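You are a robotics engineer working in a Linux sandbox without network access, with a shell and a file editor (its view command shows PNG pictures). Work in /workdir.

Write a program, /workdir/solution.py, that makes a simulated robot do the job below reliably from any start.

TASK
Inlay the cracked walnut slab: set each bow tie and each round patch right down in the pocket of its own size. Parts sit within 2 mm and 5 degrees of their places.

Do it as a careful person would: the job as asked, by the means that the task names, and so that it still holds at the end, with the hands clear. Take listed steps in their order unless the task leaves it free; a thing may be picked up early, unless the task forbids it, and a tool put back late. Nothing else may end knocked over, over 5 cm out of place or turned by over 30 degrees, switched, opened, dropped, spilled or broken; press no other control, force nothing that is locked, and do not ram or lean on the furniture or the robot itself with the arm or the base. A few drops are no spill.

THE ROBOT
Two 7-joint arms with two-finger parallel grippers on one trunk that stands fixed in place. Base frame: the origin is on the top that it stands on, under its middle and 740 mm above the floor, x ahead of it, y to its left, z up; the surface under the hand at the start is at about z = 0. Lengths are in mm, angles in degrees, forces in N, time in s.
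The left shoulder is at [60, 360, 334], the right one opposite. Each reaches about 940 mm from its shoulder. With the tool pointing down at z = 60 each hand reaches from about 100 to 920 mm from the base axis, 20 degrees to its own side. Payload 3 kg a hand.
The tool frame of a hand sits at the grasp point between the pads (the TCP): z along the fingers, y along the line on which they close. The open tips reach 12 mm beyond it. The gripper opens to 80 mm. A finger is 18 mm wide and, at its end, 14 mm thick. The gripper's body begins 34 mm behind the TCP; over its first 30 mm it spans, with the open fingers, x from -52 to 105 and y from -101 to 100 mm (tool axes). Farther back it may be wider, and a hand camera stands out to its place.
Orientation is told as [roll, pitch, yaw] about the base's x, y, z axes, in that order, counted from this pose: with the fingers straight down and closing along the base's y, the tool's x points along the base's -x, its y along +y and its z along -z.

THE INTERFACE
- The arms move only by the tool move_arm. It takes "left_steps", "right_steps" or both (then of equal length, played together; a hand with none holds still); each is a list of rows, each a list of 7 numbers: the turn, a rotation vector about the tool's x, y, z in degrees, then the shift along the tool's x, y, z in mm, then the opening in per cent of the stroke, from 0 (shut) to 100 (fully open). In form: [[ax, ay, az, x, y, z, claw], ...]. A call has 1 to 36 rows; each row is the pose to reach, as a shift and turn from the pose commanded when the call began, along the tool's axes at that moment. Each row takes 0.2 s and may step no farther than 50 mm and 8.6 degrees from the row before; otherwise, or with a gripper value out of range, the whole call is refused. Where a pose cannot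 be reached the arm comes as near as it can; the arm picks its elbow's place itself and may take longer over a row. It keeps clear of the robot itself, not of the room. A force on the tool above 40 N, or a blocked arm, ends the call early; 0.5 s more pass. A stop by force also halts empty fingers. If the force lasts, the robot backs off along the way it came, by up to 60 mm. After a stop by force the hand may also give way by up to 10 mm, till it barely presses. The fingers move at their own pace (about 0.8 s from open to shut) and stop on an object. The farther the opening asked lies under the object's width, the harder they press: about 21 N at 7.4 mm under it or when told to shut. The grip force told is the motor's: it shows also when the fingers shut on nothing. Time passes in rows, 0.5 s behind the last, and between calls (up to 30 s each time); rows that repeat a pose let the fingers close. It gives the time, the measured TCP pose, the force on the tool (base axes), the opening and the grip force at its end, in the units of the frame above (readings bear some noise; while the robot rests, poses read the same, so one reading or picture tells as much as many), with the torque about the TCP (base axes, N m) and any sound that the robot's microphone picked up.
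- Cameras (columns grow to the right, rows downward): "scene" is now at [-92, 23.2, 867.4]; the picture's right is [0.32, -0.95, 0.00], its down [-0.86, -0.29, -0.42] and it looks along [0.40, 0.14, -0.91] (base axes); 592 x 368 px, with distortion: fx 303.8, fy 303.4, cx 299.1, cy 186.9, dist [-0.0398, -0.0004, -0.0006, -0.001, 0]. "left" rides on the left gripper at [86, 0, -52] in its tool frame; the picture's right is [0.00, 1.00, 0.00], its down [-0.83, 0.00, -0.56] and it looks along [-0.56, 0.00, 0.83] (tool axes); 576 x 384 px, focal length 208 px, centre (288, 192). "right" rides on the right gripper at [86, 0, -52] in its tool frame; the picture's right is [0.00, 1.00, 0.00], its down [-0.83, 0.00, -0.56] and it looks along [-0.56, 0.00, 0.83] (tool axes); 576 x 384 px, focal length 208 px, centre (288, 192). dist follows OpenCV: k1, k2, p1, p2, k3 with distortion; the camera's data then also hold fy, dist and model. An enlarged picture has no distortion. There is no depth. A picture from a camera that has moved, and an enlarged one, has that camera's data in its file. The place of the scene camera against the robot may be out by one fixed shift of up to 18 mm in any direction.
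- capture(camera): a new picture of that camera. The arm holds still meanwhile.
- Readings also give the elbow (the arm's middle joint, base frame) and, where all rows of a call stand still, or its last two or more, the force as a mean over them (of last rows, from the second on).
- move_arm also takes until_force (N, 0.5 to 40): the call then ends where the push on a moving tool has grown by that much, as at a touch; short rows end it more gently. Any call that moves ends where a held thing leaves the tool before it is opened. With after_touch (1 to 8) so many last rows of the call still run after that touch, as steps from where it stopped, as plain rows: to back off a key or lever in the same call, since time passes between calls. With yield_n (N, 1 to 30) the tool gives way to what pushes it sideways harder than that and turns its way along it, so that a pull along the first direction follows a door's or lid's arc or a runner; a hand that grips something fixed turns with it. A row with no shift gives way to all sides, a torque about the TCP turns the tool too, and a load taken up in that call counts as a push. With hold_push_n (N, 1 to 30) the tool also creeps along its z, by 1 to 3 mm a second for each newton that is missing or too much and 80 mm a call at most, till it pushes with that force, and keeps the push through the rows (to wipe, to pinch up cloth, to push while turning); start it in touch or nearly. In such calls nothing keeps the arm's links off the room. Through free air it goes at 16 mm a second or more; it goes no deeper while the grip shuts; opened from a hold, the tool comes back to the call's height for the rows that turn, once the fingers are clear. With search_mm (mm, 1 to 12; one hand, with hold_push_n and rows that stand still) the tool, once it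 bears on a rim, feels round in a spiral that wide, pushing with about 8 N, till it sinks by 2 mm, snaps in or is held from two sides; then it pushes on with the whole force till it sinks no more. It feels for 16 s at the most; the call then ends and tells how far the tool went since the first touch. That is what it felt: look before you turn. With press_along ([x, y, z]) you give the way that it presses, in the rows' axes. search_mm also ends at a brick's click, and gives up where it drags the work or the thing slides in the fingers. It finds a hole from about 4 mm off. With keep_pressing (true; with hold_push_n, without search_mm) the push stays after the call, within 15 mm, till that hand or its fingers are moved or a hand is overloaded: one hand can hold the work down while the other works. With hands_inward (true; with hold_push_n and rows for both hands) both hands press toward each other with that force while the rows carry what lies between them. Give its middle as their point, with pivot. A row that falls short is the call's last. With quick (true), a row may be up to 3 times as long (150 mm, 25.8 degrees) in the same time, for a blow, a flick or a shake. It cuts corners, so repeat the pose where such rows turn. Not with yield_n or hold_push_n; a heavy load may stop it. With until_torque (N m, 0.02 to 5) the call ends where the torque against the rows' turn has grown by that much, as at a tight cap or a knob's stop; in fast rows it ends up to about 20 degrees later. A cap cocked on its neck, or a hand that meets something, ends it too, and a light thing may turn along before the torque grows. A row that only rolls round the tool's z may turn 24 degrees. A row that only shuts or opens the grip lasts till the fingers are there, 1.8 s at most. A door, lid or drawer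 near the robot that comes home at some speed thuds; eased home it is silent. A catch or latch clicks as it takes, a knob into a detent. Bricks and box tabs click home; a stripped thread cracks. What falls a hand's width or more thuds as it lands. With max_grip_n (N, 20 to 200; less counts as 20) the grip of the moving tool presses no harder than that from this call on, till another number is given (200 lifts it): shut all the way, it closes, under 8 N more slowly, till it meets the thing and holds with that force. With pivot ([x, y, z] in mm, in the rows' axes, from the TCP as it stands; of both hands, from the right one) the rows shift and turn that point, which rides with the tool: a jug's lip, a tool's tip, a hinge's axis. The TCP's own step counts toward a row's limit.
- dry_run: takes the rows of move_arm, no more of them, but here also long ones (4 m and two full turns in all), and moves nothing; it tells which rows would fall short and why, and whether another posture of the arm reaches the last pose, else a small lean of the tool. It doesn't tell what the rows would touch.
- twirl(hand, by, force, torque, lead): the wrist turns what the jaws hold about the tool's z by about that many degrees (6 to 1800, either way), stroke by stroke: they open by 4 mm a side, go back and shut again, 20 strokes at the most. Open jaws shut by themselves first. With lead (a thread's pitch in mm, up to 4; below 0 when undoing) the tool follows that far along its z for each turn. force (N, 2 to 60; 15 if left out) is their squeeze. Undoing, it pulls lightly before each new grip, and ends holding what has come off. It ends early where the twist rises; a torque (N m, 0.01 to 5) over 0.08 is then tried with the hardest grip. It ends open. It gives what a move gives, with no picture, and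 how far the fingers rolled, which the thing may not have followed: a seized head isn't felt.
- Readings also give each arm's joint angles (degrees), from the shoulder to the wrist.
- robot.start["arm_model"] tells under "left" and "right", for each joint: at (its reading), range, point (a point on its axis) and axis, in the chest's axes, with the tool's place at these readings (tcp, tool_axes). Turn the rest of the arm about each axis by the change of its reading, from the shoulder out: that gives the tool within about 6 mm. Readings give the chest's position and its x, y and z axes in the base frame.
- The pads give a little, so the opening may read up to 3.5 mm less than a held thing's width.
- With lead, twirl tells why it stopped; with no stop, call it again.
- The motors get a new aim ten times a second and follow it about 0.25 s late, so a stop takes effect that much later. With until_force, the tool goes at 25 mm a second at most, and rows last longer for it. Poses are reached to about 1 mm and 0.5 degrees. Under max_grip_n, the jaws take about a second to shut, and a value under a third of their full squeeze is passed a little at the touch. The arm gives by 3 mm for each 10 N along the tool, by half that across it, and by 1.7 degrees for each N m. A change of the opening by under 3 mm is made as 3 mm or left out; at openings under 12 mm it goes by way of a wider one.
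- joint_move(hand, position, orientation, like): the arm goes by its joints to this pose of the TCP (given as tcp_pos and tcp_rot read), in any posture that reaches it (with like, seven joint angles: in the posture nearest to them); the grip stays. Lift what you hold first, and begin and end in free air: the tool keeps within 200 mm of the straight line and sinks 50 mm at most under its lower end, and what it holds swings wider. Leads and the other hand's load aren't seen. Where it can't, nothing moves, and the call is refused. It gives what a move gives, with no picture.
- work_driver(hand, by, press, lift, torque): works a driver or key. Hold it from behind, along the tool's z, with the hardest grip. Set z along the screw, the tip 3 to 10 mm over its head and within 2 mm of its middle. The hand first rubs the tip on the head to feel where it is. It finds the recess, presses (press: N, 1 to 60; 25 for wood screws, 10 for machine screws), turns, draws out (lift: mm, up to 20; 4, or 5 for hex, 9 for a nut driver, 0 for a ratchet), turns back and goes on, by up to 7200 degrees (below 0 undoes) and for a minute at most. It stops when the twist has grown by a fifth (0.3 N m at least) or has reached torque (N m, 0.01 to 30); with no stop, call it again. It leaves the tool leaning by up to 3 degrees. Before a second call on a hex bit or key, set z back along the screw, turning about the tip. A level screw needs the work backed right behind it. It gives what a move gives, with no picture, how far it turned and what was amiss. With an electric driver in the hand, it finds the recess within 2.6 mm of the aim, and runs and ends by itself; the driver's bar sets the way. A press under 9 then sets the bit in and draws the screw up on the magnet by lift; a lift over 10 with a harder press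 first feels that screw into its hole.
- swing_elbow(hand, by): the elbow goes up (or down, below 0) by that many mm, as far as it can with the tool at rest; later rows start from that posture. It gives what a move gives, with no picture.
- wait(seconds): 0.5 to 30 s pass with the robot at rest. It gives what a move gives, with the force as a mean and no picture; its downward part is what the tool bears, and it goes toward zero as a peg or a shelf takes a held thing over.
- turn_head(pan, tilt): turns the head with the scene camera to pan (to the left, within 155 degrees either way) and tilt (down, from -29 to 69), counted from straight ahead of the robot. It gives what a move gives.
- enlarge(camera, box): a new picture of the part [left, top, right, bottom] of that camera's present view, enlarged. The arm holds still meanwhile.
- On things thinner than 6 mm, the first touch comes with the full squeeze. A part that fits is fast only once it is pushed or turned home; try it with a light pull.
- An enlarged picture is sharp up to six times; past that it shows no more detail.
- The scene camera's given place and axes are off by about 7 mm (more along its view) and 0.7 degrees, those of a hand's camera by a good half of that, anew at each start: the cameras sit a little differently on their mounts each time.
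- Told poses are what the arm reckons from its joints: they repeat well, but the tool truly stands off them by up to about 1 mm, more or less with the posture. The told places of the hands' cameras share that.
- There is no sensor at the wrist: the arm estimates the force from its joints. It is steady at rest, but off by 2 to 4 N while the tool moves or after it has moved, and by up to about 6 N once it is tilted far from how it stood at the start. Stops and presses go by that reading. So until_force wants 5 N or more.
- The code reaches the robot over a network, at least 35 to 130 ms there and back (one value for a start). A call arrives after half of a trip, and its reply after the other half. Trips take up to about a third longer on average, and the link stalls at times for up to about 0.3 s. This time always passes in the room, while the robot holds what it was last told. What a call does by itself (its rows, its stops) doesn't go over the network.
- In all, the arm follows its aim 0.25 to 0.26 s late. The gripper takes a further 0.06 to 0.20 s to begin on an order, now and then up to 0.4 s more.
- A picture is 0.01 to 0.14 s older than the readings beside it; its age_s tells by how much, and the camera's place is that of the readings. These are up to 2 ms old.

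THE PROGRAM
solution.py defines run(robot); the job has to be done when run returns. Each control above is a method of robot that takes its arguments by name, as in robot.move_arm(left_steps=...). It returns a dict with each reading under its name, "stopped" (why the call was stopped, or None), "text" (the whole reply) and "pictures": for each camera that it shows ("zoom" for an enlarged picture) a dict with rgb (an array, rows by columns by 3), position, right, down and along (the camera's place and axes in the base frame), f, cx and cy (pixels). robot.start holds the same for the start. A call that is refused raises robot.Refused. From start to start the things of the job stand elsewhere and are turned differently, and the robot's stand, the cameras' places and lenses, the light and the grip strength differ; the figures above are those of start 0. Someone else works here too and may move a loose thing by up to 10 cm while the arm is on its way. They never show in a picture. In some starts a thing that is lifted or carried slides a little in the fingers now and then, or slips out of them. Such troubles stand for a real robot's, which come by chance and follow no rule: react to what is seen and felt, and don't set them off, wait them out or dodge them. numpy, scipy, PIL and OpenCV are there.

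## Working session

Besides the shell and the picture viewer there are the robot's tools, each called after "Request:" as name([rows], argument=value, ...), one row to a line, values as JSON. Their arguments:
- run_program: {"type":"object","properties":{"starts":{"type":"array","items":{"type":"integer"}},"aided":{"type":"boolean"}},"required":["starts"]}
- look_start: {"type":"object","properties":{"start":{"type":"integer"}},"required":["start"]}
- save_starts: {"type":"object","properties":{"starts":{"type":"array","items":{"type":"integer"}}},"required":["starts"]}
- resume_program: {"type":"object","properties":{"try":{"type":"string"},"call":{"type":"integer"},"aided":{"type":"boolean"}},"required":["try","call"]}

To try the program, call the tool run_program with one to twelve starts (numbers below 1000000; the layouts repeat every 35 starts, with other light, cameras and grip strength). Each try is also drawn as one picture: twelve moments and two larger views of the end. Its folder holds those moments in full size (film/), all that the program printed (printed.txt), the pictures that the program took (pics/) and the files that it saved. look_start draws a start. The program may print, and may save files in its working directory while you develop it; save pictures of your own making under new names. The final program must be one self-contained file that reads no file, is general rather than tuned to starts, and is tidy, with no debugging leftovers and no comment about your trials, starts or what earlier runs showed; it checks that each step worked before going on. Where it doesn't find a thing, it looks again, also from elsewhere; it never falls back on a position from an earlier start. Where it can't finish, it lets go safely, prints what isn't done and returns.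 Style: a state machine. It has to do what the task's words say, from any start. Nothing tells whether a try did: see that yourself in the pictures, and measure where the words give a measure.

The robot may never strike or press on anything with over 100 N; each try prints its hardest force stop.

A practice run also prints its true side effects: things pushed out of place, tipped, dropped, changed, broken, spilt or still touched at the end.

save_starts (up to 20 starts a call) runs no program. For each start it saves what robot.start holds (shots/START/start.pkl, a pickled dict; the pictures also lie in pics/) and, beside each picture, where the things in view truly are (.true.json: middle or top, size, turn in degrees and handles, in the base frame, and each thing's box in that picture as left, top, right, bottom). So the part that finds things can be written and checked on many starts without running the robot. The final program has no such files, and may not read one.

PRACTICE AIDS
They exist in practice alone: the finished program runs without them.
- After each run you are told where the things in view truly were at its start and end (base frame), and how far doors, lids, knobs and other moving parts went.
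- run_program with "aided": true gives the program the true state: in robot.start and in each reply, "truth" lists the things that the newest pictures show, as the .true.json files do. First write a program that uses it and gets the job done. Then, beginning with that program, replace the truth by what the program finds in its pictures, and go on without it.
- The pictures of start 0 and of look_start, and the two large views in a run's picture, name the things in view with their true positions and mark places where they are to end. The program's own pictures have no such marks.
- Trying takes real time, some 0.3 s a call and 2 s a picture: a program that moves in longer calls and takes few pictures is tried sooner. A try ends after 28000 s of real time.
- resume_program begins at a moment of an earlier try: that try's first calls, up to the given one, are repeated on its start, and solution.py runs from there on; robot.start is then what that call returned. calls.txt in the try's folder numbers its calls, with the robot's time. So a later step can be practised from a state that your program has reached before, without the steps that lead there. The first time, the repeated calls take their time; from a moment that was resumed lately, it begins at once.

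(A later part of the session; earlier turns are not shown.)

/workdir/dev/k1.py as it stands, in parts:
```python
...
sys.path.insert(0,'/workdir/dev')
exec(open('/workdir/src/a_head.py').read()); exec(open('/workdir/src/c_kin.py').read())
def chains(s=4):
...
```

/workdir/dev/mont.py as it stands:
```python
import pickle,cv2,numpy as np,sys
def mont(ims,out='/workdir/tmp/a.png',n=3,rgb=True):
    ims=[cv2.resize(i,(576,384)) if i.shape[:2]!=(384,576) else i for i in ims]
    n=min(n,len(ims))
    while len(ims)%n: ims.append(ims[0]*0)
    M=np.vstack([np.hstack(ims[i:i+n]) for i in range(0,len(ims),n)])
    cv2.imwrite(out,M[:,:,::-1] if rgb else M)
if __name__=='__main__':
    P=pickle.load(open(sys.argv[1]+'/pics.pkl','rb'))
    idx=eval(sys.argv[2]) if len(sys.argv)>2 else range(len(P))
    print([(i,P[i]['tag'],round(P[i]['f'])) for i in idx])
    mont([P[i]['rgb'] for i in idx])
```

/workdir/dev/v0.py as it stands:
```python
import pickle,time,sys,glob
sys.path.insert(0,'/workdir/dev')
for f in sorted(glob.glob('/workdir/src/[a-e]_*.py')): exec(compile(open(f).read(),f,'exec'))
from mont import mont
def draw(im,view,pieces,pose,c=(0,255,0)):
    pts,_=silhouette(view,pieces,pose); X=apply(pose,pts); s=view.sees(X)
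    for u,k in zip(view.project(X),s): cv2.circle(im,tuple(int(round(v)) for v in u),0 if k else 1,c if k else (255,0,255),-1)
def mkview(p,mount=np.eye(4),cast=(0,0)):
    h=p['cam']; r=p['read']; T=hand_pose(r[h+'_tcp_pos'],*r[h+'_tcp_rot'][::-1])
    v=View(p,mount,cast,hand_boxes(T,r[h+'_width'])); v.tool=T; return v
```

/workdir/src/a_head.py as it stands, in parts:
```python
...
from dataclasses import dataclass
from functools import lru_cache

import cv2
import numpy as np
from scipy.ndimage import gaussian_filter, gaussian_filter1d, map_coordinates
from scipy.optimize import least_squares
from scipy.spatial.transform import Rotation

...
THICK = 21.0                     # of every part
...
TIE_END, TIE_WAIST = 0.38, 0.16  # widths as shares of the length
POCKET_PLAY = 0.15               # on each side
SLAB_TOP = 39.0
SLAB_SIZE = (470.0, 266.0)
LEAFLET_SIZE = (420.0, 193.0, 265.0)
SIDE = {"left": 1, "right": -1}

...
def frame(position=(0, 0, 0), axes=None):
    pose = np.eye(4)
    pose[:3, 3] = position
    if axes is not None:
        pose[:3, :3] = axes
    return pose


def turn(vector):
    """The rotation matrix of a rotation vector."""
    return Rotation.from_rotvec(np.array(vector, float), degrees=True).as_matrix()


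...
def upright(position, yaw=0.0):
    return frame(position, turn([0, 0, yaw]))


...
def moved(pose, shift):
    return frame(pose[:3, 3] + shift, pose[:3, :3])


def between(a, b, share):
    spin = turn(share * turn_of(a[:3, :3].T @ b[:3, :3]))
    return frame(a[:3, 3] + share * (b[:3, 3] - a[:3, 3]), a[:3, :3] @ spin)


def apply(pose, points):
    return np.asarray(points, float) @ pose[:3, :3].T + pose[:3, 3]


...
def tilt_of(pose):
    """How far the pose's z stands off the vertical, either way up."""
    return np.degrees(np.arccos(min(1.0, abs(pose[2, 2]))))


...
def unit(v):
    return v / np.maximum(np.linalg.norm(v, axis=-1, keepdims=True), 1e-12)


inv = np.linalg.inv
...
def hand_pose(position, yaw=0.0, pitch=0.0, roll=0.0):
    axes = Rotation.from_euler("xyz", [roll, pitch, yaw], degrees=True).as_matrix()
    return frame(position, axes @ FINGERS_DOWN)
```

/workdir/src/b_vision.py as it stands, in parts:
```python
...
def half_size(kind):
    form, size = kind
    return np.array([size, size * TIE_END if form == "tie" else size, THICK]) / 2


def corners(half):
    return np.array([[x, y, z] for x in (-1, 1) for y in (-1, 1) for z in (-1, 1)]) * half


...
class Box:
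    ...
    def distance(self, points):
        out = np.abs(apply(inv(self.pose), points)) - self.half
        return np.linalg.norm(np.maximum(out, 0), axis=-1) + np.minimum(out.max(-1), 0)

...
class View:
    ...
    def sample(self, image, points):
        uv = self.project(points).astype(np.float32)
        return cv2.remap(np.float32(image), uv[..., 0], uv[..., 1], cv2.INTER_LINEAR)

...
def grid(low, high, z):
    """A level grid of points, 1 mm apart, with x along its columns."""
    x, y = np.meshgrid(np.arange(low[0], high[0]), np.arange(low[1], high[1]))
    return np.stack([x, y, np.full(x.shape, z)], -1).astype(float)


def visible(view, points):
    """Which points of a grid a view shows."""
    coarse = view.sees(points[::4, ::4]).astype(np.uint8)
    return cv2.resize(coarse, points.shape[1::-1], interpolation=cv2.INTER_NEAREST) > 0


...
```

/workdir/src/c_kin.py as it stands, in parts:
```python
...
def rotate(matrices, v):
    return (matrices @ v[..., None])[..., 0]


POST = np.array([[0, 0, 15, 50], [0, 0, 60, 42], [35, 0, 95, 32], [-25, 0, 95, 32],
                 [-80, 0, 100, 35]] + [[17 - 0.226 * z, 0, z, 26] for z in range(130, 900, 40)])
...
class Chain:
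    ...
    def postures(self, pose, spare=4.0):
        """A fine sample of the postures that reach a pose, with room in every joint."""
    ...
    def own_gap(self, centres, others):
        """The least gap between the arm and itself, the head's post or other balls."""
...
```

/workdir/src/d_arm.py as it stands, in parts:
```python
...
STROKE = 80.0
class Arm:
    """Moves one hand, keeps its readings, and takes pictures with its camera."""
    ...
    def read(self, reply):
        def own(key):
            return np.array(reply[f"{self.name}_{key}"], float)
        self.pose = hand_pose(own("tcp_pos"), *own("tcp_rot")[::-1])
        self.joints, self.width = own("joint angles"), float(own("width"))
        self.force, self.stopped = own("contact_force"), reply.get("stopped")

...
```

```bash
cd /workdir && cat > dev/v3.py <<'E'
exec(open('/workdir/dev/v0.py').read())
ims=[]
for r in ('007_start24','007_start15','007_start30'):
    P=pickle.load(open(f'/workdir/runs/{r}/pics.pkl','rb'))
    tops=[]
    for p in P[:2]:
        ims.append(p['rgb']); v=mkview(p); g=grid([-50,-750],[950,750],0)
        tops.append(v.sample(v.rgb,g)*visible(v,g)[...,None])
    t=np.where(g[...,1:2]>0,tops[0],tops[1])
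    ims.append(cv2.resize(np.uint8(t).transpose(1,0,2)[::-1,::-1].copy(),(576,384),interpolation=cv2.INTER_AREA))
mont(ims)
E
python3 dev/v3.py; grep -h -i "joint_move\|jm\|t " runs/009_start4/printed.txt | head -12 | cut -c1-220
```

```text
left go [588.4 111.3 370. ] -> [588.4, 111.0, 369.9] [0.0, -0.1, -0.1] F [-0.5, 1.0, -1.8] w 80.0 0.1 None q [21.8, 4.8, 3.6, 106.9, -0.3, 68.2, 25.4] t 0.8
right go [ 481.4 -469.   370. ] -> [480.7, -469.2, 369.9] [0.0, -0.1, -0.1] F [1.9, 3.2, 0.7] w 80.0 0.0 None q [-15.3, -21.3, 0.6, 135.4, 0.3, 65.8, -14.7] t 1.9
jm [60, 760, 380] [0, 0, 90] [-90, -25, 0, 130, 0, 75, 0] -> [59.8, 759.8, 380.2] [0.0, 0.1, 89.9] [-91.7, -28.0, 1.5, 139.6, 0.8, 68.5, -0.8] None 4.0 
jm [420, -480, 150] [0, 0, 0] [-20, 0, 0, 140, 0, 40, -20] -> [419.6, -480.2, 149.8] [0.0, -0.1, 0.0] [-20.6, -7.8, 2.3, 160.0, 0.7, 27.7, -19.0] None 1.7 
jm [420, -480, 150] [0, 0, 0] [0, 0, -20, 140, 0, 40, -20] -> [419.8, -480.1, 150.0] [0.0, 0.0, 0.0] [-16.0, -7.7, -2.6, 159.9, -0.8, 27.8, -17.9] None 1.0 
jm [420, -480, 150] [0, 0, 0] [-20, 0, 0, 140, 0, 40, -20] -> [419.8, -480.3, 149.9] [0.0, 0.0, -0.1] [-20.9, -7.7, 2.6, 159.9, 0.8, 27.8, -19.0] None 1.1 
jm [440, -470, 100] [0, 0, 90] [-20, 0, 0, 140, 0, 40, -110] -> [440.0, -470.3, 100.2] [-0.1, 0.1, 90.1] [-16.8, 4.0, 0.6, 157.0, -0.4, 18.9, -106.0] None 2.8 
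right go [ 440 -470   45] -> [440.0, -469.3, 44.6] [0.0, -15.1, 90.0] F [2.0, 1.8, -1.1] w 80.0 0.1 None q [-33.1, 16.4, 15.2, 150.7, 29.5, 20.8, -136.7] t 13.6
right go [ 440 -470  100] -> [439.4, -469.9, 99.9] [-0.1, 0.1, 89.8] F [0.5, 2.7, -0.3] w 80.0 0.0 None q [-19.3, 4.0, 3.0, 157.1, -0.9, 18.8, -105.3] t 14.9
jm [430, -420, 100] [0, 0, 180] [-20, 0, 0, 140, 0, 40, -200] -> [430.4, -419.9, 100.3] [0.1, 0.0, -179.8] [-20.1, 1.6, 10.7, 160.6, -1.3, 17.8, -188.4] None 2.8 
right go [ 500 -380  100] -> [499.3, -380.9, 99.7] [0.1, 0.0, -179.9] F [-0.7, 2.9, 0.8] w 80.0 0.1 None q [-16.0, 9.6, 12.3, 148.8, -5.6, 22.0, -178.8] t 19.4
right go [ 500 -380   45] -> [499.8, -379.7, 45.1] [-0.4, -14.9, 179.7] F [1.7, 1.0, -0.3] w 80.0 0.0 None q [-14.5, 22.2, 11.0, 137.2, -7.9, 36.1, -176.4] t 21.2
```

View /workdir/tmp/a.png

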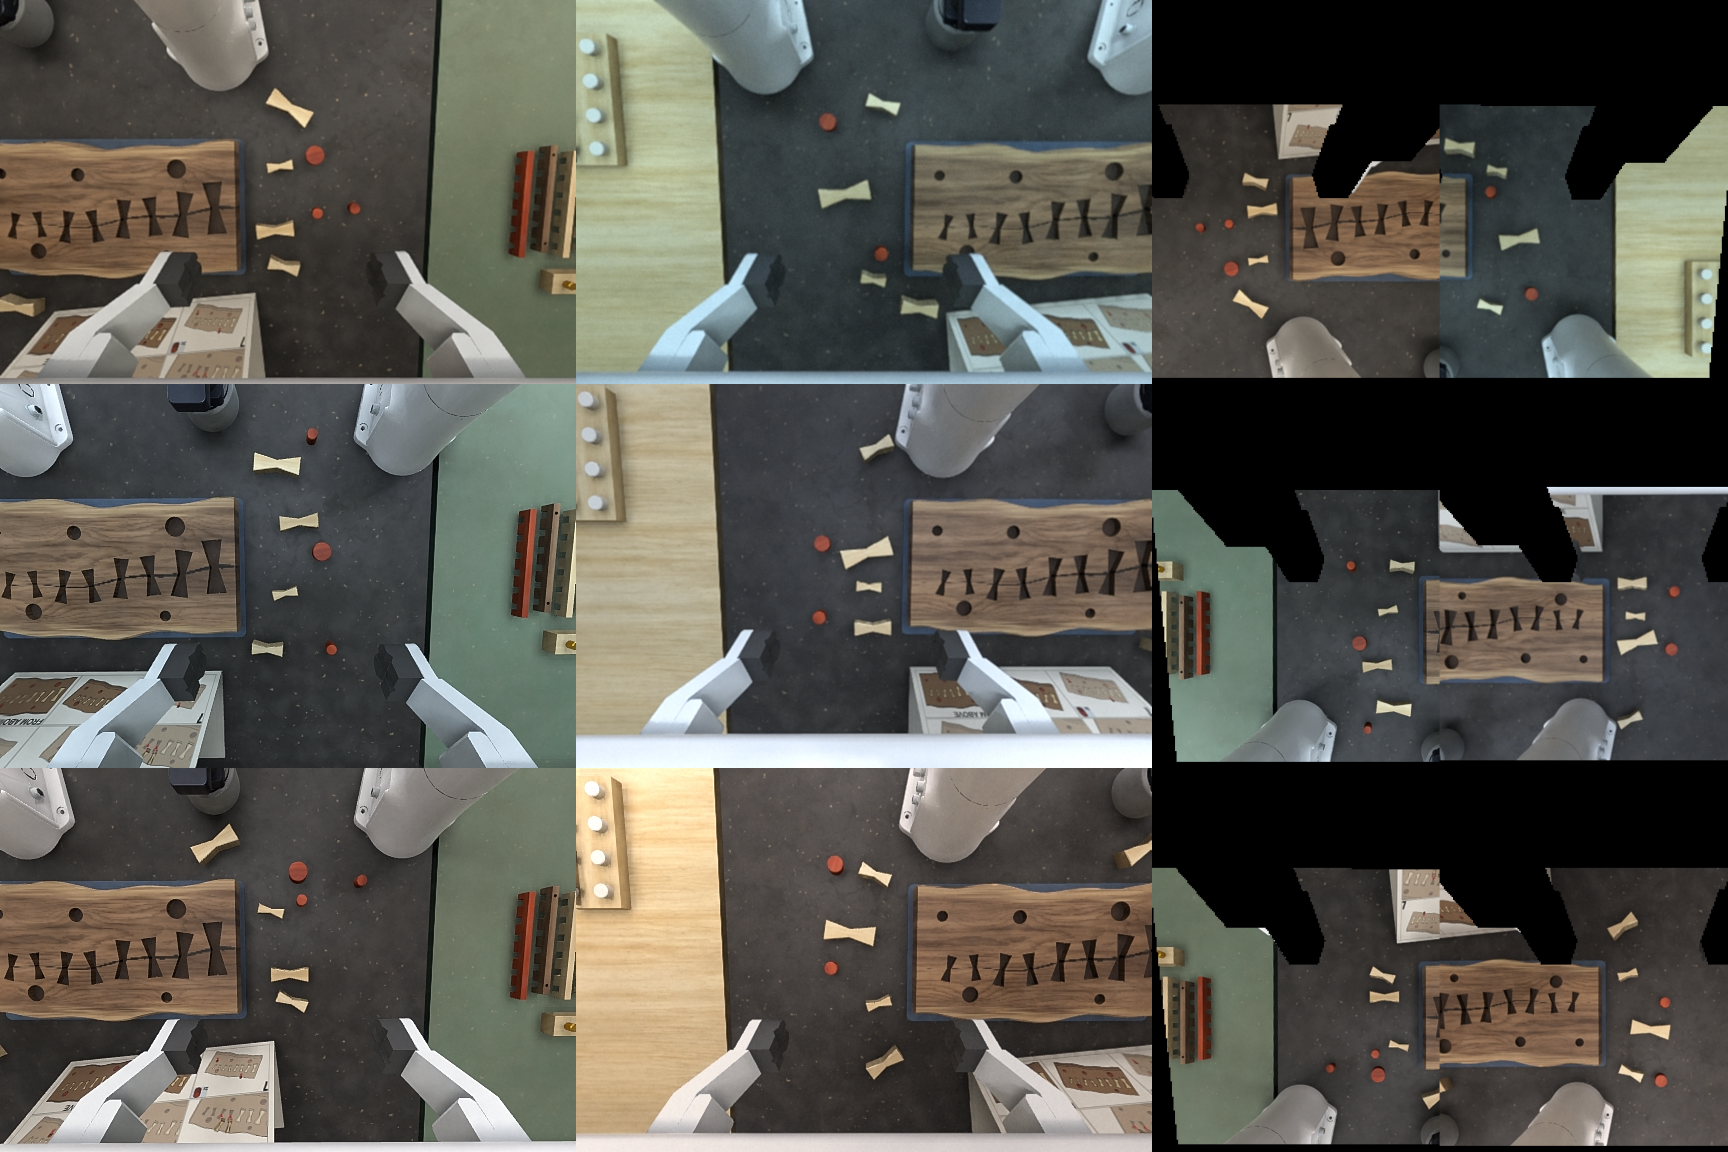

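```bash
cd /workdir && python3 - <<'E'
import json,pickle
t=json.load(open([f for f in __import__('glob').glob('shots/15/pics/*scene*.true.json')][0]))
print(type(t)); print(json.dumps(t)[:900])
d=pickle.load(open('shots/15/start.pkl','rb')); print(d.keys()); print(d['arm_model']['right']['range'], d['arm_model']['left']['range'])
T=pickle.load(open('runs/007_start15/truth.pkl','rb')); print(type(T), len(T))
E
ls shots/15/pics; cat dev/c1.py | head -30
```

```text
<class 'dict'>
{"time_s": 0.0, "things": [{"name": "maple bow tie", "centre": [280.0, -509.0, 11.0], "size": [96.0, 36.0, 21.0], "yaw": -73.0, "tilt": 0, "foot_top_z": [0.0, 21.0], "box": [387, 117, 399, 125]}, {"name": "maple bow tie", "centre": [117.0, 121.0, 11.0], "size": [84.0, 32.0, 21.0], "yaw": -96.0, "tilt": 0, "foot_top_z": [0.0, 21.0], "box": [204, 241, 238, 261]}, {"name": "maple bow tie", "centre": [221.0, 161.0, 11.0], "size": [72.0, 27.0, 21.0], "yaw": -85.0, "tilt": 0, "foot_top_z": [0.0, 21.0], "box": [183, 213, 211, 234]}, {"name": "maple bow tie", "centre": [430.0, -496.0, 11.0], "size": [72.0, 27.0, 21.0], "yaw": -89.0, "tilt": 0, "foot_top_z": [0.0, 21.0], "box": [351, 90, 374, 105]}, {"name": "maple bow tie", "centre": [467.0, 99.0, 11.0], "size": [60.0, 23.0, 21.0], "yaw": -95.0, "tilt": 0, "foot_top_z": [0.0, 21.0], "box": [184, 142, 205, 156]}, {"name": "maple bow tie", "centre
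dict_keys(['stopped', 'text', 'time_s', 'left_tcp_pos', 'left_tcp_rot', 'left_contact_force', 'left_ft_torque', 'left_width', 'left_gripper_force', 'left_joint angles', 'left_elbow', 'right_tcp_pos', 'right_tcp_rot', 'right_contact_force', 'right_ft_torque', 'right_width', 'right_gripper_force', 'right_joint angles', 'right_elbow', 'chest position', 'chest axes', 'head pan, tilt', 'pictures', 'arm_model'])
[[-164.0, 164.0], [-99.0, 99.0], [-164.0, 164.0], [6.0, 174.0], [-164.0, 164.0], [-33.0, 179.0], [-209.0, 119.0]] [[-164.0, 164.0], [-99.0, 99.0], [-164.0, 164.0], [6.0, 174.0], [-164.0, 164.0], [-33.0, 179.0], [-209.0, 119.0]]
<class 'list'> 15
000_left.json
000_left.png
000_left.true.json
000_right.json
000_right.png
000_right.true.json
000_scene.json
000_scene.png
000_scene.true.json
import pickle,glob,numpy as np,cv2
from geo1 import proj
def feat(rgb):
    l=np.log(cv2.GaussianBlur(rgb.astype(np.float32),(0,0),.8)+4); return np.stack([l[...,0]-l[...,1],l[...,1]-l[...,2],l[...,1]],-1)
for f in sorted(glob.glob('/workdir/runs/00[67]*')):
    P=pickle.load(open(f+'/pics.pkl','rb')); T=pickle.load(open(f+'/truth.pkl','rb'))
    slab=[t for t in T if 'slab' in t['name']]; sc=np.array(slab[0]['centre'] if slab else [310,-190,0],float)
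    for p in P[:2]:
        F=feat(p['rgb'])
        def at(X):
            uv=proj(p,np.array(X,float)).round().astype(int); ok=(uv[:,0]>=0)&(uv[:,0]<576)&(uv[:,1]>=0)&(uv[:,1]<240); uv=uv[ok]; return F[uv[:,1],uv[:,0]]
        s=1 if p['cam']=='left' else -1
        g=np.array([[x,sc[1]+s*y,0] for x in range(150,450,10) for y in range(300,600,10)]); b=np.median(at(g),0)
        w=at([[sc[0]+x,sc[1]+y,39] for x in range(-90,90,5) for y in range(-220,220,5)])-b
        m=at([t['centre'][:2]+[21] for t in T if 'tie' in t['name']])-b; m=m[m[:,2]>.5]
        r=at([t['centre'][:2]+[21] for t in T if 'round' in t['name']])-b
        print(f[-7:],p['cam'][0],'bench',b.round(2),'waln',np.median(w,0).round(2),'dark',w[w[:,2]<np.percentile(w[:,2],6)].mean(0).round(2),'maple',np.median(m,0).round(2),'red',np.median(r,0).round(2))
```

```bash
cd /workdir && cat > src/f_room.py <<'E'
# ------------------------------------------------------------------ the room, and ways through it

TALL = 300.0       # nothing on the benches stands higher
BERTH = 15.0       # kept free round the arm and a carried part
TIP = 12.0         # from the TCP to the fingertips
GRIP_HEIGHT = 23.5  # of the TCP over a part's foot, so that it seats while still held
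STAND_OFF = 75.0   # from a grasp to where the hand looks at the part


def back(pose, distance):
    return pose @ frame([0, 0, -distance])


def hand_balls(opening, load=None):
    """Balls (x, y, z, radius, in the tool's frame) that cover the fingers and a held box."""
    w = opening / 2
    finger = [[x, w + y, TIP, 0] for x in (-9, 0, 9) for y in (0, 14)]
    finger += [[0, w + 7, 4, 8], [0, w + 9, -8, 10], [0, w + 19, -23, 14]]
    balls = np.vstack([finger, np.array(finger) * [1, -1, 1, 1]])
    if load is None:
        return balls
    points = np.vstack([corners(load.half * [share, 1, 1]) for share in (1, 0.33)])
    return np.vstack([balls, np.c_[apply(load.pose, points), np.zeros(len(points))]])


@dataclass
class Reach:
    """How an arm gets to a working pose: in a straight line from a posture near it."""
    arm: Arm
    pose: np.ndarray
    start: np.ndarray
    posture: np.ndarray
    cost: float
    opening: float = STROKE
    width: float = 0.0  # of the part between the fingers


class Room:
    """What stands on the bench, and where the arms can go."""

    def __init__(self, arms):
        self.arms = arms
        self.slab = None
        self.leaflet = None
        self.pockets = []
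        self.parts = []  # the loose ones

    def other(self, arm):
        return next(a for a in self.arms if a is not arm)

    def large_things(self):
        """The slab, the leaflet, and all that hasn't been looked at, as boxes."""
        def block(x0, x1, y0, y1, top):
            low, high = np.array([x0, y0, -500.0]), np.array([x1, y1, top])
            return Box(frame((low + high) / 2), (high - low) / 2)
        if self.slab is None:
            return [block(-2000, 2000, -2000, 2000, TALL)]
        x, y = self.slab.pose[:2, 3]
        far, side = x + WORK_AREA[0], WORK_AREA[1]
        return [self.slab, block(-2000, 2000, -2000, 2000, 0), block(far, 2000, -2000, 2000, 2000),
                block(0, 2000, y + side, 2000, TALL), block(0, 2000, -2000, y - side, TALL),
                *(self.leaflet or [block(x + SLAB_SIZE[1] / 2, 2000, -2000, 2000, TALL)])]

    def small_things(self, but=None):
        seated = [Box(p.seat, half_size(p.kind)) for p in self.pockets if p.filled and p is not but]
        return seated + [p.box for p in self.parts if p is not but]

    def robot_balls(self, arm, with_other):
        if not with_other:
            other = self.other(arm).chain
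            return np.vstack([POST, np.c_[other.centre, other.radius][other.link == 0]])
        other = self.other(arm)
        return np.vstack([POST, np.c_[other.chain.place(other.joints)[0][0], other.chain.radius + 25]])

    def arm_gap(self, arm, postures, with_other=False):
        """How much room the links have in each posture; below 0 is too little."""
        chain = arm.chain
        centres = chain.place(postures)[0]
        gaps = [chain.own_gap(centres, self.robot_balls(arm, with_other))]
        for boxes, links, berth in ((self.large_things(), chain.link >= 3, BERTH),
                                    (self.small_things(), chain.link == 7, 3)):
            gaps += [(b.distance(centres[:, links]) - chain.radius[links]).min(1) - berth for b in boxes]
        return np.min(gaps, 0)

    def hand_gap(self, arm, tools, balls, but=None):
        """How far the fingers and their load stay from all else, at each pose of the tool."""
        tools = np.reshape(tools, (-1, 4, 4))
        centres = rotate(tools[:, None, :3, :3], balls[:, :3]) + tools[:, None, :3, 3]
        own = np.c_[arm.chain.centre, arm.chain.radius][arm.chain.link == 0]
        robot = np.vstack([own, self.robot_balls(arm, False)])
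        gaps = [b.distance(centres) for b in self.large_things() + self.small_things(but)]
        gaps.append((np.linalg.norm(centres[:, :, None] - robot[:, :3], axis=-1) - robot[:, 3]).min(2))
        return (np.min(gaps, 0) - balls[:, 3]).min(1)

    def posture(self, arm, pose, near=None):
        """The easiest clear posture for a pose (or the one nearest to another), and its cost."""
        q = arm.chain.postures(pose)
        spare = np.minimum(q - arm.chain.low, arm.chain.high - q)
        cost = (np.abs(q[:, 2]) + 0.5 * np.abs(q[:, 4]) + 4 * np.maximum(15 - spare, 0).sum(1)
                + 3 * np.maximum(55 - q[:, 3], 0))
        rank = cost if near is None else 0.1 * cost + np.abs(q - near).sum(1)
        order = np.argsort(rank)
        for batch in (order[:30], order[30:]):
            gap = self.arm_gap(arm, q[batch]) if len(batch) else np.zeros(0)
            if (gap > 0).any():
                tight = np.where(gap > 0, 3 * np.maximum(15 - gap, 0), np.inf)
                best = np.argmin(rank[batch] + tight)
                return q[batch[best]], cost[batch[best]] + tight[best]
        return None, np.inf

    def reach(self, arm, pose, start, extra=0.0, **grip):
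        """The Reach from a start pose to a working pose, or None."""
        q, cost = self.posture(arm, pose)
        for share in (0.5, 1.0):
            if q is None:
                return None
            before, (q, more) = q, self.posture(arm, between(pose, start, share), near=q)
            if q is None or np.abs(q - before).max() > 30:
                return None
            cost = max(cost, more)
        return Reach(arm, pose, start, q, cost + extra, **grip)

    def route(self, arm, goal, balls):
        """Postures that lead clear of everything from the arm's present one to a goal."""
        def slack(q):
            return np.minimum(self.arm_gap(arm, q, with_other=True),
                              self.hand_gap(arm, arm.chain.place(q)[1], balls) - 0.6 * BERTH)

        def clear(a, b):
            q = np.linspace(a, b, int(np.abs(b - a).max() / 1.5) + 2)
            gaps = slack(q)
            return (gaps >= np.minimum(np.linspace(gaps[0], gaps[-1], len(q)), 0) - 1).all()
        nodes = [arm.joints, goal]
        if slack(goal)[0] < -BERTH / 2:
            return None
        if clear(*nodes):
            return [goal]
        for q in nodes[:2]:
            tool = arm.chain.place(q)[1][0]
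            out = unit((tool[:3, 3] - arm.chain.shoulder) * [1, 1, 0])
            for wide, up in ((0, 30), (0, 80), (0, 180), (0, 330), (90, 60), (180, 120), (-150, 60)):
                nodes.append(self.posture(arm, moved(tool, wide * out + [0, 0, up]), near=q)[0])
        for bearing in range(-60, 91, 30):
            for radius, z in ((400, 120), (400, 400), (560, 120)):
                place = arm.chain.shoulder * [1, 1, 0] + turn([0, 0, arm.side * bearing]) @ [radius, 0, z]
                nodes.append(self.posture(arm, hand_pose(place, arm.side * bearing))[0])
        nodes = np.array([q for q in nodes if q is not None])
        nodes = nodes[(slack(nodes) > 0) | (np.arange(len(nodes)) < 2)]
        places = arm.chain.place(nodes)[1][:, :3, 3]
        length = (np.abs(nodes[:, None] - nodes).max(-1) + 10
                  + 0.3 * np.linalg.norm(places[:, None] - places, axis=-1))
        checked = set()
        while True:
            came_from = dijkstra(length, indices=1, return_predecessors=True)[1]
            path = [0]
            while came_from[path[-1]] >= 0:
                path.append(came_from[path[-1]])
            if path[-1] != 1:
                return None
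            for a, b in zip(path, path[1:]):
                if (a, b) not in checked and not clear(nodes[a], nodes[b]):
                    length[a, b] = length[b, a] = 0
                    break
                checked.add((a, b))
            else:
                return list(nodes[path[1:]])

    def grasps(self, arm, part, pitches=(0,)):
        """The ways in which an arm can take a part that lies flat, best first."""
        form, size = part.kind
        if form == "round":
            holds = [(yaw, size, 0) for yaw in range(0, 360, 30)]
        else:
            holds = [(yaw, TIE_WAIST * size + 4, 0) for yaw in (0, 180)]
            if any(pitches) and size + 14 <= STROKE:
                holds += [(yaw, size, 30) for yaw in (90, 270)]
        found = []
        for (yaw, width, extra), pitch in product(holds, pitches):
            height = (19 if pitch else GRIP_HEIGHT) - THICK / 2
            pose = part.pose @ hand_pose([0, 0, height], yaw, pitch)
            line = [back(pose, d) for d in (0, 8, 16, 30)]
            for play in (16, 12, 8):
                gap = self.hand_gap(arm, line, hand_balls(width + play), but=part).min()
                if gap > 2:
                    cost = extra + abs(pitch) + 3 * (16 - play) + 3 * max(6 - gap, 0)
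                    found.append(self.reach(arm, pose, back(pose, STAND_OFF), cost,
                                            opening=min(width + play, STROKE), width=width))
                    break
        return sorted(filter(None, found), key=lambda r: r.cost)

    def insertions(self, arm, pocket, in_hand, width):
        """The ways in which an arm can set a held part into a pocket, best first."""
        found = []
        for yaw in range(0, 360, 180 if pocket.kind[0] == "tie" else 30):
            pose = pocket.seat @ upright([0, 0, 0], yaw) @ inv(in_hand)
            gap = self.hand_gap(arm, moved(pose, [0, 0, 7]), hand_balls(width + 8), but=pocket)[0]
            if gap > 1:
                aside = -0.85 * max(pocket.kind[1] - 30, 0) * unit(pose[:3, 0] * [1, 1, 0])
                found.append(self.reach(arm, pose, moved(pose, aside + [0, 0, 47]), 8 * max(6 - gap, 0)))
        return sorted(filter(None, found), key=lambda r: r.cost)

    def resting_place(self, arm, part, in_hand, width, taker):
        """Where an arm can put a held part down for the taker to pick it up well."""
        x, y = self.slab.pose[:2, 3]
        spots = grid([100, y - 520], [x + 200, y + 521], THICK / 2)[::40, ::40].reshape(-1, 3)
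        boxes = [b for b in self.large_things() + self.small_things(part) if b.pose[2, 3] + b.half[2] > 1]
        spots = spots[np.min([b.distance(spots) for b in boxes], 0) > part.kind[1] / 2 + 22]
        radii = np.array([np.linalg.norm((spots - a.chain.shoulder)[:, :2], axis=1) for a in (arm, taker)])
        rank = (np.maximum(np.abs(radii - 500) - 120, 0).sum(0) * 4
                + np.linalg.norm(spots - part.pose[:3, 3], axis=1))
        found = []
        for spot in spots[np.argsort(rank)[:25]]:
            for yaw in range(0, 360, 45):
                rest = upright(spot, yaw)
                pose = rest @ inv(in_hand)
                if self.hand_gap(arm, moved(pose, [0, 0, 8]), hand_balls(width + 16), but=part)[0] < 6:
                    continue
                down = self.reach(arm, pose, moved(pose, [0, 0, 55]))
                up = down and self.grasps(taker, Part(part.kind, rest))
                if up:
                    down.cost += up[0].cost
                    found.append(down)
                    if down.cost < 60:
                        return down
            if len(found) > 6:
                break
        return min(found, key=lambda r: r.cost, default=None)


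E
cat > src/e_find.py <<'E'
# ------------------------------------------------------------------ finding things

@dataclass(eq=False)
class Part:
    kind: tuple
    pose: np.ndarray

    @property
    def box(self):
        return Box(self.pose, half_size(self.kind))


@dataclass(eq=False)
class Pocket:
    kind: tuple
    pose: np.ndarray  # at the middle of its rim
    filled: bool = False
    failures: int = 0

    @property
    def seat(self):
        return moved(self.pose, [0, 0, THICK / 2 - POCKET_DEPTH])


def leaflet_boxes(pose):
    """Boxes that cover a folded leaflet standing at a pose."""
    length, depth, height = LEAFLET_SIZE
    return [Box(pose @ frame([0, 0, (k + 0.5) * height / 5]),
                np.array([length / 2, depth / 2 * (1 - k / 5), height / 10])) for k in range(5)]


E
python3 - <<'E'
s=open('/workdir/src/a_head.py').read()
s=s.replace("from functools import lru_cache\n","from enum import Enum, auto\nfrom functools import lru_cache\nfrom itertools import product\n")
s=s.replace("from scipy.ndimage import gaussian_filter, gaussian_filter1d, map_coordinates\nfrom scipy.optimize import least_squares\n","from scipy.ndimage import gaussian_filter1d\nfrom scipy.optimize import least_squares\nfrom scipy.sparse.csgraph import dijkstra\n")
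s=s.replace("SLAB_TOP = 39.0\n","POCKET_DEPTH = 10.0\nSLAB_TOP = 39.0\n")
s=s.replace("SIDE = {","WORK_AREA = (390.0, 630.0)       # the bench, beyond and to each side of the slab's middle\nSIDE = {")
open('/workdir/src/a_head.py','w').write(s)
E
cat > dev/p1.py <<'E'
import pickle,time,sys,glob,json
for f in sorted(glob.glob('/workdir/src/[a-f]_*.py')): exec(compile(open(f).read(),f,'exec'))
LAY=[(('tie',96),355,157,4),(('tie',84),367,97,-8),(('tie',72),370,41,7),(('tie',72),375,-13,-5),(('tie',60),388,-67,10),(('tie',60),389,-119,-12),(('tie',48),385,-169,8),(('tie',48),387,-217,-15),(('round',35),283,89,0),(('round',30),435,-176,0),(('round',25),293,-91,0),(('round',20),444,64,0),(('round',20),291,-231,0)]
def world(s):
    class R: start=pickle.load(open(f'/workdir/shots/{s}/start.pkl','rb'))
    T={}
    L=[t for f in glob.glob(f'/workdir/shots/{s}/pics/*.true.json') for t in json.load(open(f))['things']]
    for f in glob.glob(f'/workdir/runs/00[67]_start{s}/truth.pkl'): L+=pickle.load(open(f,'rb'))
    for t in L: T[(t['name'],tuple(t['centre']))]=t
    T=list(T.values())
    arms=[Arm(R,h) for h in SIDE]; room=Room(arms)
    sl=[t for t in T if 'slab' in t['name']]
    c=np.array(sl[0]['centre'][:2]) if sl else np.array([310,-190.])
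    room.slab=Box(upright([*c,19.5],90),np.array([235,133,19.5]))
    lf=[t for t in T if t['name']=='leaflet' and abs(t['centre'][1]-c[1])<300]
    room.leaflet=leaflet_boxes(upright([*lf[0]['centre'][:2],0],lf[0]['yaw']) if lf else upright([c[0]+290,c[1],0],90))
    room.pockets=[Pocket(k,upright([x-360+c[0],y+40+c[1],39],a)) for k,x,y,a in LAY]
    for t in T:
        if 'bow tie' in t['name'] or 'round red' in t['name']:
            room.parts.append(Part(('tie' if 'tie' in t['name'] else 'round',int(round(t['size'][0]))),upright([*t['centre'][:2],10.5],t['yaw'])))
    return room,bool(lf)
if __name__=='__main__':
  for s in eval(sys.argv[1]):
    room,lf=world(s); t0=time.time(); out=[]; n=len(room.parts)
    park={a:room.posture(a,hand_pose([220,a.side*700,400],a.side*65))[0] for a in room.arms}
    for a in room.arms: a.joints=park[a]
    def go(a,q,balls):
        room.other(a).joints=park[room.other(a)]
        r=room.route(a,q,balls); a.joints=q
        return 'X' if r is None else str(len(r))
    for pk in room.pockets:
        P=[p for p in room.parts if p.kind==pk.kind]
        if not P: out.append('-'); pk.filled=True; continue
        H=inv(hand_pose([0,0,13])); w=pk.kind[1] if pk.kind[0]=='round' else .16*pk.kind[1]+4
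        ins={a:room.insertions(a,pk,H,w) for a in room.arms}
        opts=[(g[0].cost+ins[a][0].cost,p,g[0]) for a in room.arms if ins[a] for p in P for g in [room.grasps(a,p)] if g]
        if opts:
            c,p,g=min(opts,key=lambda o:o[0]); a=g.arm; r=go(a,g.posture,hand_balls(g.opening)); room.parts.remove(p)
            r+=go(a,ins[a][0].posture,hand_balls(g.width,Box(inv(g.pose)@p.pose,half_size(p.kind))))
            out.append(f'{a.name[0]}{g.cost:.0f}+{ins[a][0].cost:.0f}/{r}')
        else:
            A=[a for a in room.arms if ins[a]]
            if not A: out.append('NOINS'); room.parts.remove(P[0]); continue
            tk=min(A,key=lambda a:ins[a][0].cost)
            opts=[(g[0].cost,p,g[0]) for a in room.arms for p in P for g in [room.grasps(a,p,(0,-15,15,-30,30,-45,45))] if g]
            if not opts: out.append(f'NOGRASP{pk.kind}{[p.pose[:2,3] for p in P]}'); room.parts.remove(P[0]); continue
            c,p,g=min(opts,key=lambda o:o[0]); a=g.arm; r=go(a,g.posture,hand_balls(g.opening)); H=inv(g.pose)@p.pose
            d=room.resting_place(a,p,H,g.width,tk); room.parts.remove(p)
            if d is None: out.append('NOREST'); continue
            r+=go(a,d.posture,hand_balls(g.width,Box(H,half_size(p.kind))))
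            out.append(f'[{a.name[0]}{g.cost:.0f} t{tilt_of(g.pose):.0f} w{g.width:.0f} {p.pose[:2,3].astype(int)}>{d.pose[:2,3].astype(int)} {d.cost:.0f}/{r} {tk.name[0]}{ins[tk][0].cost:.0f}]')
        pk.filled=True
    print(s,n,'' if lf else 'nolf',' '.join(out),f'{time.time()-t0:.0f}s',flush=True)
E
export OMP_NUM_THREADS=1 OPENBLAS_NUM_THREADS=1; (python3 dev/p1.py "range(0,18)" > tmp/p1a.txt 2>&1 & python3 dev/p1.py "range(18,35)" > tmp/p1b.txt 2>&1; wait); cat tmp/p1a.txt tmp/p1b.txt
```

```text
0 13  r42+2/3X [l97 t30 w17 [226 506]>[ 99 120] 63/11 r2] r0+2/32 l33+13/11 l2+6/11 [l75 t0 w60 [462 475]>[140   0] 32/11 r3] r4+1/31 [l62 t30 w12 [304 474]>[460 520] 26/11 l2] [l31 t15 w35 [311 557]>[ 380 -119] 59/13 r0] l1+2/11 r14+1/21 l3+7/12 [l59 t15 w20 [151 610]>[139   0] 55/11 r0] 13s
1 12  r42+3/3X - r12+2/22 l34+13/11 l1+6/11 l20+4/11 r1+2/21 [l71 t30 w12 [287 491]>[420 520] 27/11 l2] [l44 t30 w35 [288 552]>[180  39] 59/12 r0] l1+2/11 l4+30/11 l2+6/11 l25+1/13 8s
2 13  [r64 t30 w19 [ 282 -532]>[ 340 -630] 21/11 r1] r45+2/21 l2+2/22 [r3 t0 w16 [ 401 -533]>[420 129] 60/13 l2] r23+44/11 [r107 t30 w14 [ 212 -501]>[380 130] 14/12 l2] r23+164/12 r44+160/11 r1+30/21 [r50 t30 w30 [ 157 -578]>[340  90] 51/12 l1] r1+166/32 r0+1/11 [r0 t0 w20 [252 302]>[380 130] 32/X1 l46] 12s
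3 13  [r78 t30 w19 [ 280 -529]>[ 380 -630] 17/11 r1] NOGRASP('tie', 84)[array([108.,  46.])] r6+10/11 [r23 t0 w16 [334 122]>[500 170] 45/11 l2] [l53 t0 w60 [393 139]>[500 210] 49/22 l3] [r206 t15 w14 [  91 -489]>[380 130] 48/22 l2] r14+163/12 [r56 t30 w12 [ 340 -492]>[380 129] 24/13 l3] r2+29/11 [r55 t30 w30 [ 202 -553]>[340  89] 52/12 l1] r39+165/21 r0+1/22 [r1 t0 w20 [127 160]>[340  90] 55/11 l46] 14s
4 13  l1+13/X1 r19+2/X1 r5+2/11 r21+2/11 l0+3/22 l38+3/X1 r7+10/21 l46+1/21 r2+1/X1 [r45 t30 w30 [ 299 -477]>[180   0] 60/12 l0] l27+1/21 l1+2/11 r41+179/X1 8s
5 11  r39+2/3X - r1+2/22 l48+13/11 l7+5/23 l16+4/11 l14+2/11 [l74 t15 w12 [345 460]>[ 380 -159] 25/12 r3] l44+159/21 l9+2/11 r1+1/31 l17+6/11 - 6s
6 13  [l6 t0 w19 [ 202 -162]>[139   0] 33/11 r2] NOGRASP('tie', 84)[array([195., 497.])] r1+2/32 l40+13/11 l2+5/22 l18+4/11 r0+1/21 l10+5/12 [l49 t15 w35 [267 548]>[ 380 -120] 27/22 r0] l1+2/X1 l2+30/11 l3+7/11 l35+1/11 9s
7 13  l25+13/X1 r18+2/X1 r2+2/22 r23+1/11 l0+3/22 [l54 t0 w60 [ 175 -274]>[140   0] 32/X1 r3] l16+2/11 r13+17/21 r2+1/X1 [l44 t30 w30 [ 281 -445]>[ 179 -200] 39/XX l0] r8+23/21 r1+2/X1 l37+1/22 8s
8 12  [r70 t15 w19 [ 324 -499]>[460 220] 9/23 l2] r7+1/11 r1+4/23 l8+2/31 [l80 t15 w14 [555 152]>[500 179] 50/21 l3] [l104 t0 w60 [ 190 -357]>[ 140 -220] 44/XX l3] r23+33/21 r39+36/11 r2+1/11 - r1+167/12 r0+2/11 r3+159/12 9s
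9 12  [r75 t30 w19 [ 325 -453]>[140 -99] 73/11 l2] r38+1/11 r1+5/22 r23+4/11 l3+2/21 - r32+32/12 r38+36/11 r1+1/11 [r55 t30 w30 [ 237 -507]>[380 139] 53/12 l2] r12+167/31 r1+2/X1 r1+159/11 9s
10 12  [l24 t15 w19 [ 314 -165]>[ 420 -240] 26/21 r2] [l98 t30 w17 [243 501]>[ 420 -240] 36/22 r1] r1+2/22 l42+13/11 l2+4/11 [l53 t0 w60 [151 -30]>[140   0] 39/11 r3] r25+1/31 [l55 t30 w12 [327 489]>[ 460 -159] 32/12 r3] l41+159/21 l0+2/11 r1+2/21 l1+6/11 - 10s
11 13  NOGRASP('tie', 96)[array([ 240., -527.])] [r58 t30 w17 [80 77]>[ 99 130] 50/XX r2] r24+10/11 NOGRASP('tie', 72)[array([ 543., -466.])] l5+3/21 NOGRASP('tie', 60)[array([ 157., -470.])] r23+163/22 [r64 t15 w12 [ 383 -519]>[379 130] 60/12 l3] r1+31/11 [r62 t30 w30 [ 103 -577]>[340  89] 24/12 l1] r0+165/32 r0+1/11 [r2 t0 w20 [329 213]>[379 170] 14/11 l46] 10s
12 11  r46+2/2X - r3+2/21 l24+13/11 l2+5/11 [l65 t0 w60 [453 483]>[140   0] 33/21 r3] r3+1/21 NOGRASP('tie', 48)[array([315., 467.])] l35+158/11 l0+2/11 r4+1/21 [l41 t30 w20 [294 525]>[ 379 -119] 52/12 r2] - 7s
13 13  [r78 t30 w19 [ 280 -535]>[ 299 -670] 23/11 r1] r32+2/21 r2+10/22 l11+2/21 l1+3/22 [r137 t30 w14 [ 141 -523]>[380 130] 14/12 l2] l43+3/21 r41+160/11 r2+30/21 [r54 t30 w30 [ 125 -598]>[339  90] 51/12 l1] r19+166/21 r1+1/11 [r36 t0 w20 [ 54 181]>[340  89] 55/11 l47] 11s
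14 13  l19+44/21 r76+0/X2 l44+2/21 [r76 t15 w16 [ 563 -228]>[ 500 -260] 42/21 r2] l3+4/21 l14+2/X1 l0+4/11 r19+2/X1 [l47 t30 w35 [328 479]>[99 60] 71/21 r2] [r27 t15 w30 [ 360 -418]>[ 460 -420] 57/31 r0] l1+2/21 l3+0/11 [l57 t30 w20 [248 501]>[380 580] 43/11 l0] 12s
15 13  [r63 t30 w19 [ 280 -509]>[ 339 -670] 21/11 r1] r20+2/21 r1+10/22 [r2 t0 w16 [221 161]>[380 250] 34/11 l2] l2+3/22 [r222 t15 w14 [  84 -491]>[420 130] 4/22 l2] l13+3/21 r73+160/11 r0+29/21 [r34 t15 w30 [ 263 -595]>[340  90] 27/12 l1] r1+166/42 r0+1/11 [r3 t0 w20 [ 65 185]>[340  90] 55/X1 l46] 13s
16 11  r48+2/3X - l37+38/11 NOGRASP('tie', 72)[array([ 465., -143.])] l1+6/12 l19+4/11 r9+1/31 [l80 t30 w12 [326 447]>[419 479] 22/11 l2] [l47 t30 w35 [298 531]>[ 379 -120] 37/12 r0] l0+2/11 r24+2/21 l2+7/11 - 6s
17 12  [l2 t0 w19 [ 325 -207]>[140   0] 46/21 r2] - r30+2/22 l39+13/11 l1+4/11 l2+4/11 r0+1/31 [l65 t15 w12 [325 483]>[ 380 -159] 25/12 r3] l35+159/21 l0+3/11 r0+2/21 l1+6/11 [l71 t30 w20 [277 458]>[179   0] 60/12 r0] 9s
18 13  [r55 t15 w19 [ 274 -563]>[ 340 -630] 57/11 r1] r2+1/31 r1+10/23 l45+2/21 l3+3/11 [r187 t30 w14 [  99 -503]>[379 130] 15/23 l2] r5+164/12 r44+160/11 r2+32/21 [r77 t30 w30 [ 176 -560]>[340  90] 24/12 l1] [r43 t30 w25 [ 214 -606]>[340  89] 24/33 l0] r0+1/X1 l67+47/3X 13s
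19 13  l2+171/22 [l186 t30 w17 [186 470]>[ 500 -170] 13/32 r0] r11+2/31 [l113 t30 w16 [332 441]>[ 419 -209] 30/12 r1] l18+5/21 [l78 t30 w14 [405 455]>[ 499 -129] 3/23 r2] l23+2/11 r83+3/X1 [l47 t30 w35 [284 519]>[ 380 -170] 31/23 r2] l1+3/X1 l1+24/11 l4+38/23 l39+2/22 14s
20 11  [r49 t15 w19 [ 337 -517]>[ 140 -180] 101/22 l2] r0+1/11 r17+5/11 NOGRASP('tie', 72)[array([ 552., -345.])] l3+2/22 - r1+32/21 r5+36/11 r2+1/21 - r2+167/22 r0+2/11 r2+159/X1 8s
21 12  [l0 t0 w19 [ 310 -289]>[139 -20] 58/21 r1] NOGRASP('tie', 84)[array([164., 267.])] r32+2/X1 r40+2/22 l8+5/X1 l29+2/13 r6+2/21 r18+3/12 [r37 t30 w35 [317 431]>[179 180] 55/12 r2] l2+1/X1 l4+2/11 l5+0/11 - 8s
22 13  [l4 t0 w19 [ 327 -287]>[140 -19] 44/21 r1] r28+0/X2 r0+3/22 [l72 t30 w16 [374 381]>[540 460] 11/21 l1] l21+5/31 [l72 t0 w60 [465 370]>[140  20] 56/11 r2] r11+2/X1 [r73 t0 w48 [ 526 -188]>[ 420 -259] 45/21 l1] [l46 t30 w35 [309 472]>[139  99] 72/21 r2] l1+1/X1 l1+2/11 l2+1/32 [l43 t30 w20 [253 517]>[380 580] 34/11 l0] 13s
23 13  [r74 t30 w19 [ 291 -516]>[ 299 -670] 22/11 r1] r59+2/21 l0+2/21 [r5 t0 w16 [ 420 -551]>[459 130] 54/14 l2] l10+3/21 [r190 t15 w14 [ 132 -474]>[420 130] 4/22 l2] r27+163/12 [r68 t15 w12 [ 342 -495]>[460  89] 47/12 l3] l9+1/21 [r29 t15 w30 [ 220 -620]>[340  90] 48/23 l1] [r25 t15 w25 [ 354 -567]>[339  89] 60/22 l0] r1+1/X1 [r2 t0 w20 [269 181]>[340  90] 40/11 l46] 15s
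24 13  [l2 t0 w19 [ 326 -205]>[ 340 -160] 60/21 r2] [l180 t30 w17 [170 495]>[ 340 -159] 55/32 r2] r38+2/22 [l46 t15 w16 [401 466]>[140  40] 38/11 r2] l2+6/11 [l41 t15 w14 [474 483]>[ 380 -159] 47/22 r3] r2+1/21 [l114 t30 w12 [277 476]>[419 480] 42/11 l2] [l42 t30 w35 [256 543]>[ 380 -120] 37/12 r0] l2+2/X1 r2+1/21 l5+6/21 [l22 t15 w20 [367 548]>[ 379 -120] 59/12 r0] 14s
25 13  [l22 t15 w19 [ 326 -420]>[139  39] 38/X2 r1] r20+2/X1 r3+2/22 r23+1/X1 r1+3/11 [l53 t0 w60 [ 172 -284]>[139   0] 33/X1 r3] r1+11/21 l23+1/21 r1+1/X1 l26+0/X1 r19+23/21 l13+2/21 [l34 t15 w20 [345 426]>[419 479] 46/11 l1] 9s
26 12  [l24 t0 w19 [ 327 -256]>[140 -19] 47/21 r1] NOGRASP('tie', 84)[array([204., 388.])] r11+2/22 l48+1/21 l0+5/11 l23+2/11 r1+1/21 r24+3/X1 [l45 t30 w35 [284 477]>[100  60] 71/21 r2] l1+1/X1 l2+2/X1 l1+0/21 - 8s
27 11  [l1 t0 w19 [ 323 -216]>[ 420 -320] 43/21 r2] - r3+2/22 l42+12/11 l0+6/11 l25+4/11 r6+1/21 [l79 t15 w12 [319 477]>[420 480] 22/11 l2] l45+159/11 l2+2/11 r10+1/21 l1+6/21 - 7s
28 12  [r66 t15 w19 [ 333 -487]>[140 -20] 42/11 l2] r24+1/21 r0+4/21 l7+2/31 l1+3/22 - r0+28/21 [r107 t30 w12 [ 262 -458]>[380 179] 30/12 l2] r2+1/11 [r39 t30 w30 [ 256 -529]>[379 139] 25/12 l1] [r3 t0 w25 [ 420 -516]>[180 -20] 43/21 l0] r0+2/11 r2+159/11 10s
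29 13  [r62 t15 w19 [ 278 -564]>[ 340 -630] 57/11 r1] NOGRASP('tie', 84)[array([115.,  19.])] r7+10/11 l31+2/21 l32+3/11 [r226 t30 w60 [ 117 -492]>[380 130] 14/13 l2] r36+163/12 r44+159/11 r0+32/11 [r60 t30 w30 [ 173 -552]>[340  90] 51/12 l1] [r2 t0 w25 [ 441 -594]>[459  90] 53/33 l0] r1+1/X1 l180+47/2X 10s
30 13  [r70 t30 w19 [ 269 -550]>[ 299 -670] 23/11 r1] NOGRASP('tie', 84)[array([111.,   5.])] r1+10/12 l28+2/21 [l41 t0 w60 [407 147]>[460 169] 58/13 l3] [r169 t15 w14 [ 159 -501]>[380 130] 20/23 l2] r1+164/12 r10+160/11 r3+31/21 [r58 t30 w30 [ 140 -576]>[340  89] 24/12 l1] [r20 t15 w25 [ 337 -587]>[340  90] 27/22 l0] r1+1/11 [r1 t0 w20 [177 277]>[339  90] 56/X1 l46] 12s
31 13  [l8 t0 w19 [ 313 -282]>[139 -19] 44/21 r1] r140+0/X2 r39+2/22 l40+2/21 l3+4/12 l10+2/11 r2+2/21 r41+2/X1 [l39 t30 w35 [324 446]>[100  59] 72/31 r2] l0+1/X1 l3+2/11 l33+0/11 [l24 t15 w20 [389 506]>[420 500] 28/11 l0] 11s
32 11  [r77 t30 w19 [ 308 -471]>[ 140 -100] 71/11 l2] r2+1/11 r3+5/23 l13+2/31 l3+2/11 - r21+31/21 r44+36/11 r1+1/11 - r34+167/11 r0+2/11 r2+159/X1 7s
33 12  [l2 t0 w19 [ 319 -225]>[140   0] 32/21 r2] - r2+2/22 l30+13/11 l3+6/11 l18+4/11 r0+1/21 [l66 t30 w12 [306 494]>[420 520] 27/11 l2] [l48 t30 w35 [257 513]>[ 380 -119] 28/12 r0] l2+3/21 r27+1/21 l2+6/11 l8+2/11 9s
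34 13  [r62 t15 w19 [ 288 -570]>[ 300 -670] 21/11 r1] NOGRASP('tie', 84)[array([123.,  21.])] l9+2/21 [r7 t0 w16 [ 420 -520]>[420 209] 4/13 l2] l30+3/32 [r223 t15 w14 [  90 -497]>[380 129] 34/23 l2] r1+163/12 [r97 t30 w12 [ 222 -498]>[380 130] 35/12 l3] r1+31/11 [r46 t30 w30 [ 166 -593]>[339  90] 51/12 l1] r26+166/21 r1+2/11 [r2 t0 w20 [180 271]>[340  89] 54/X1 l47] 13s
```

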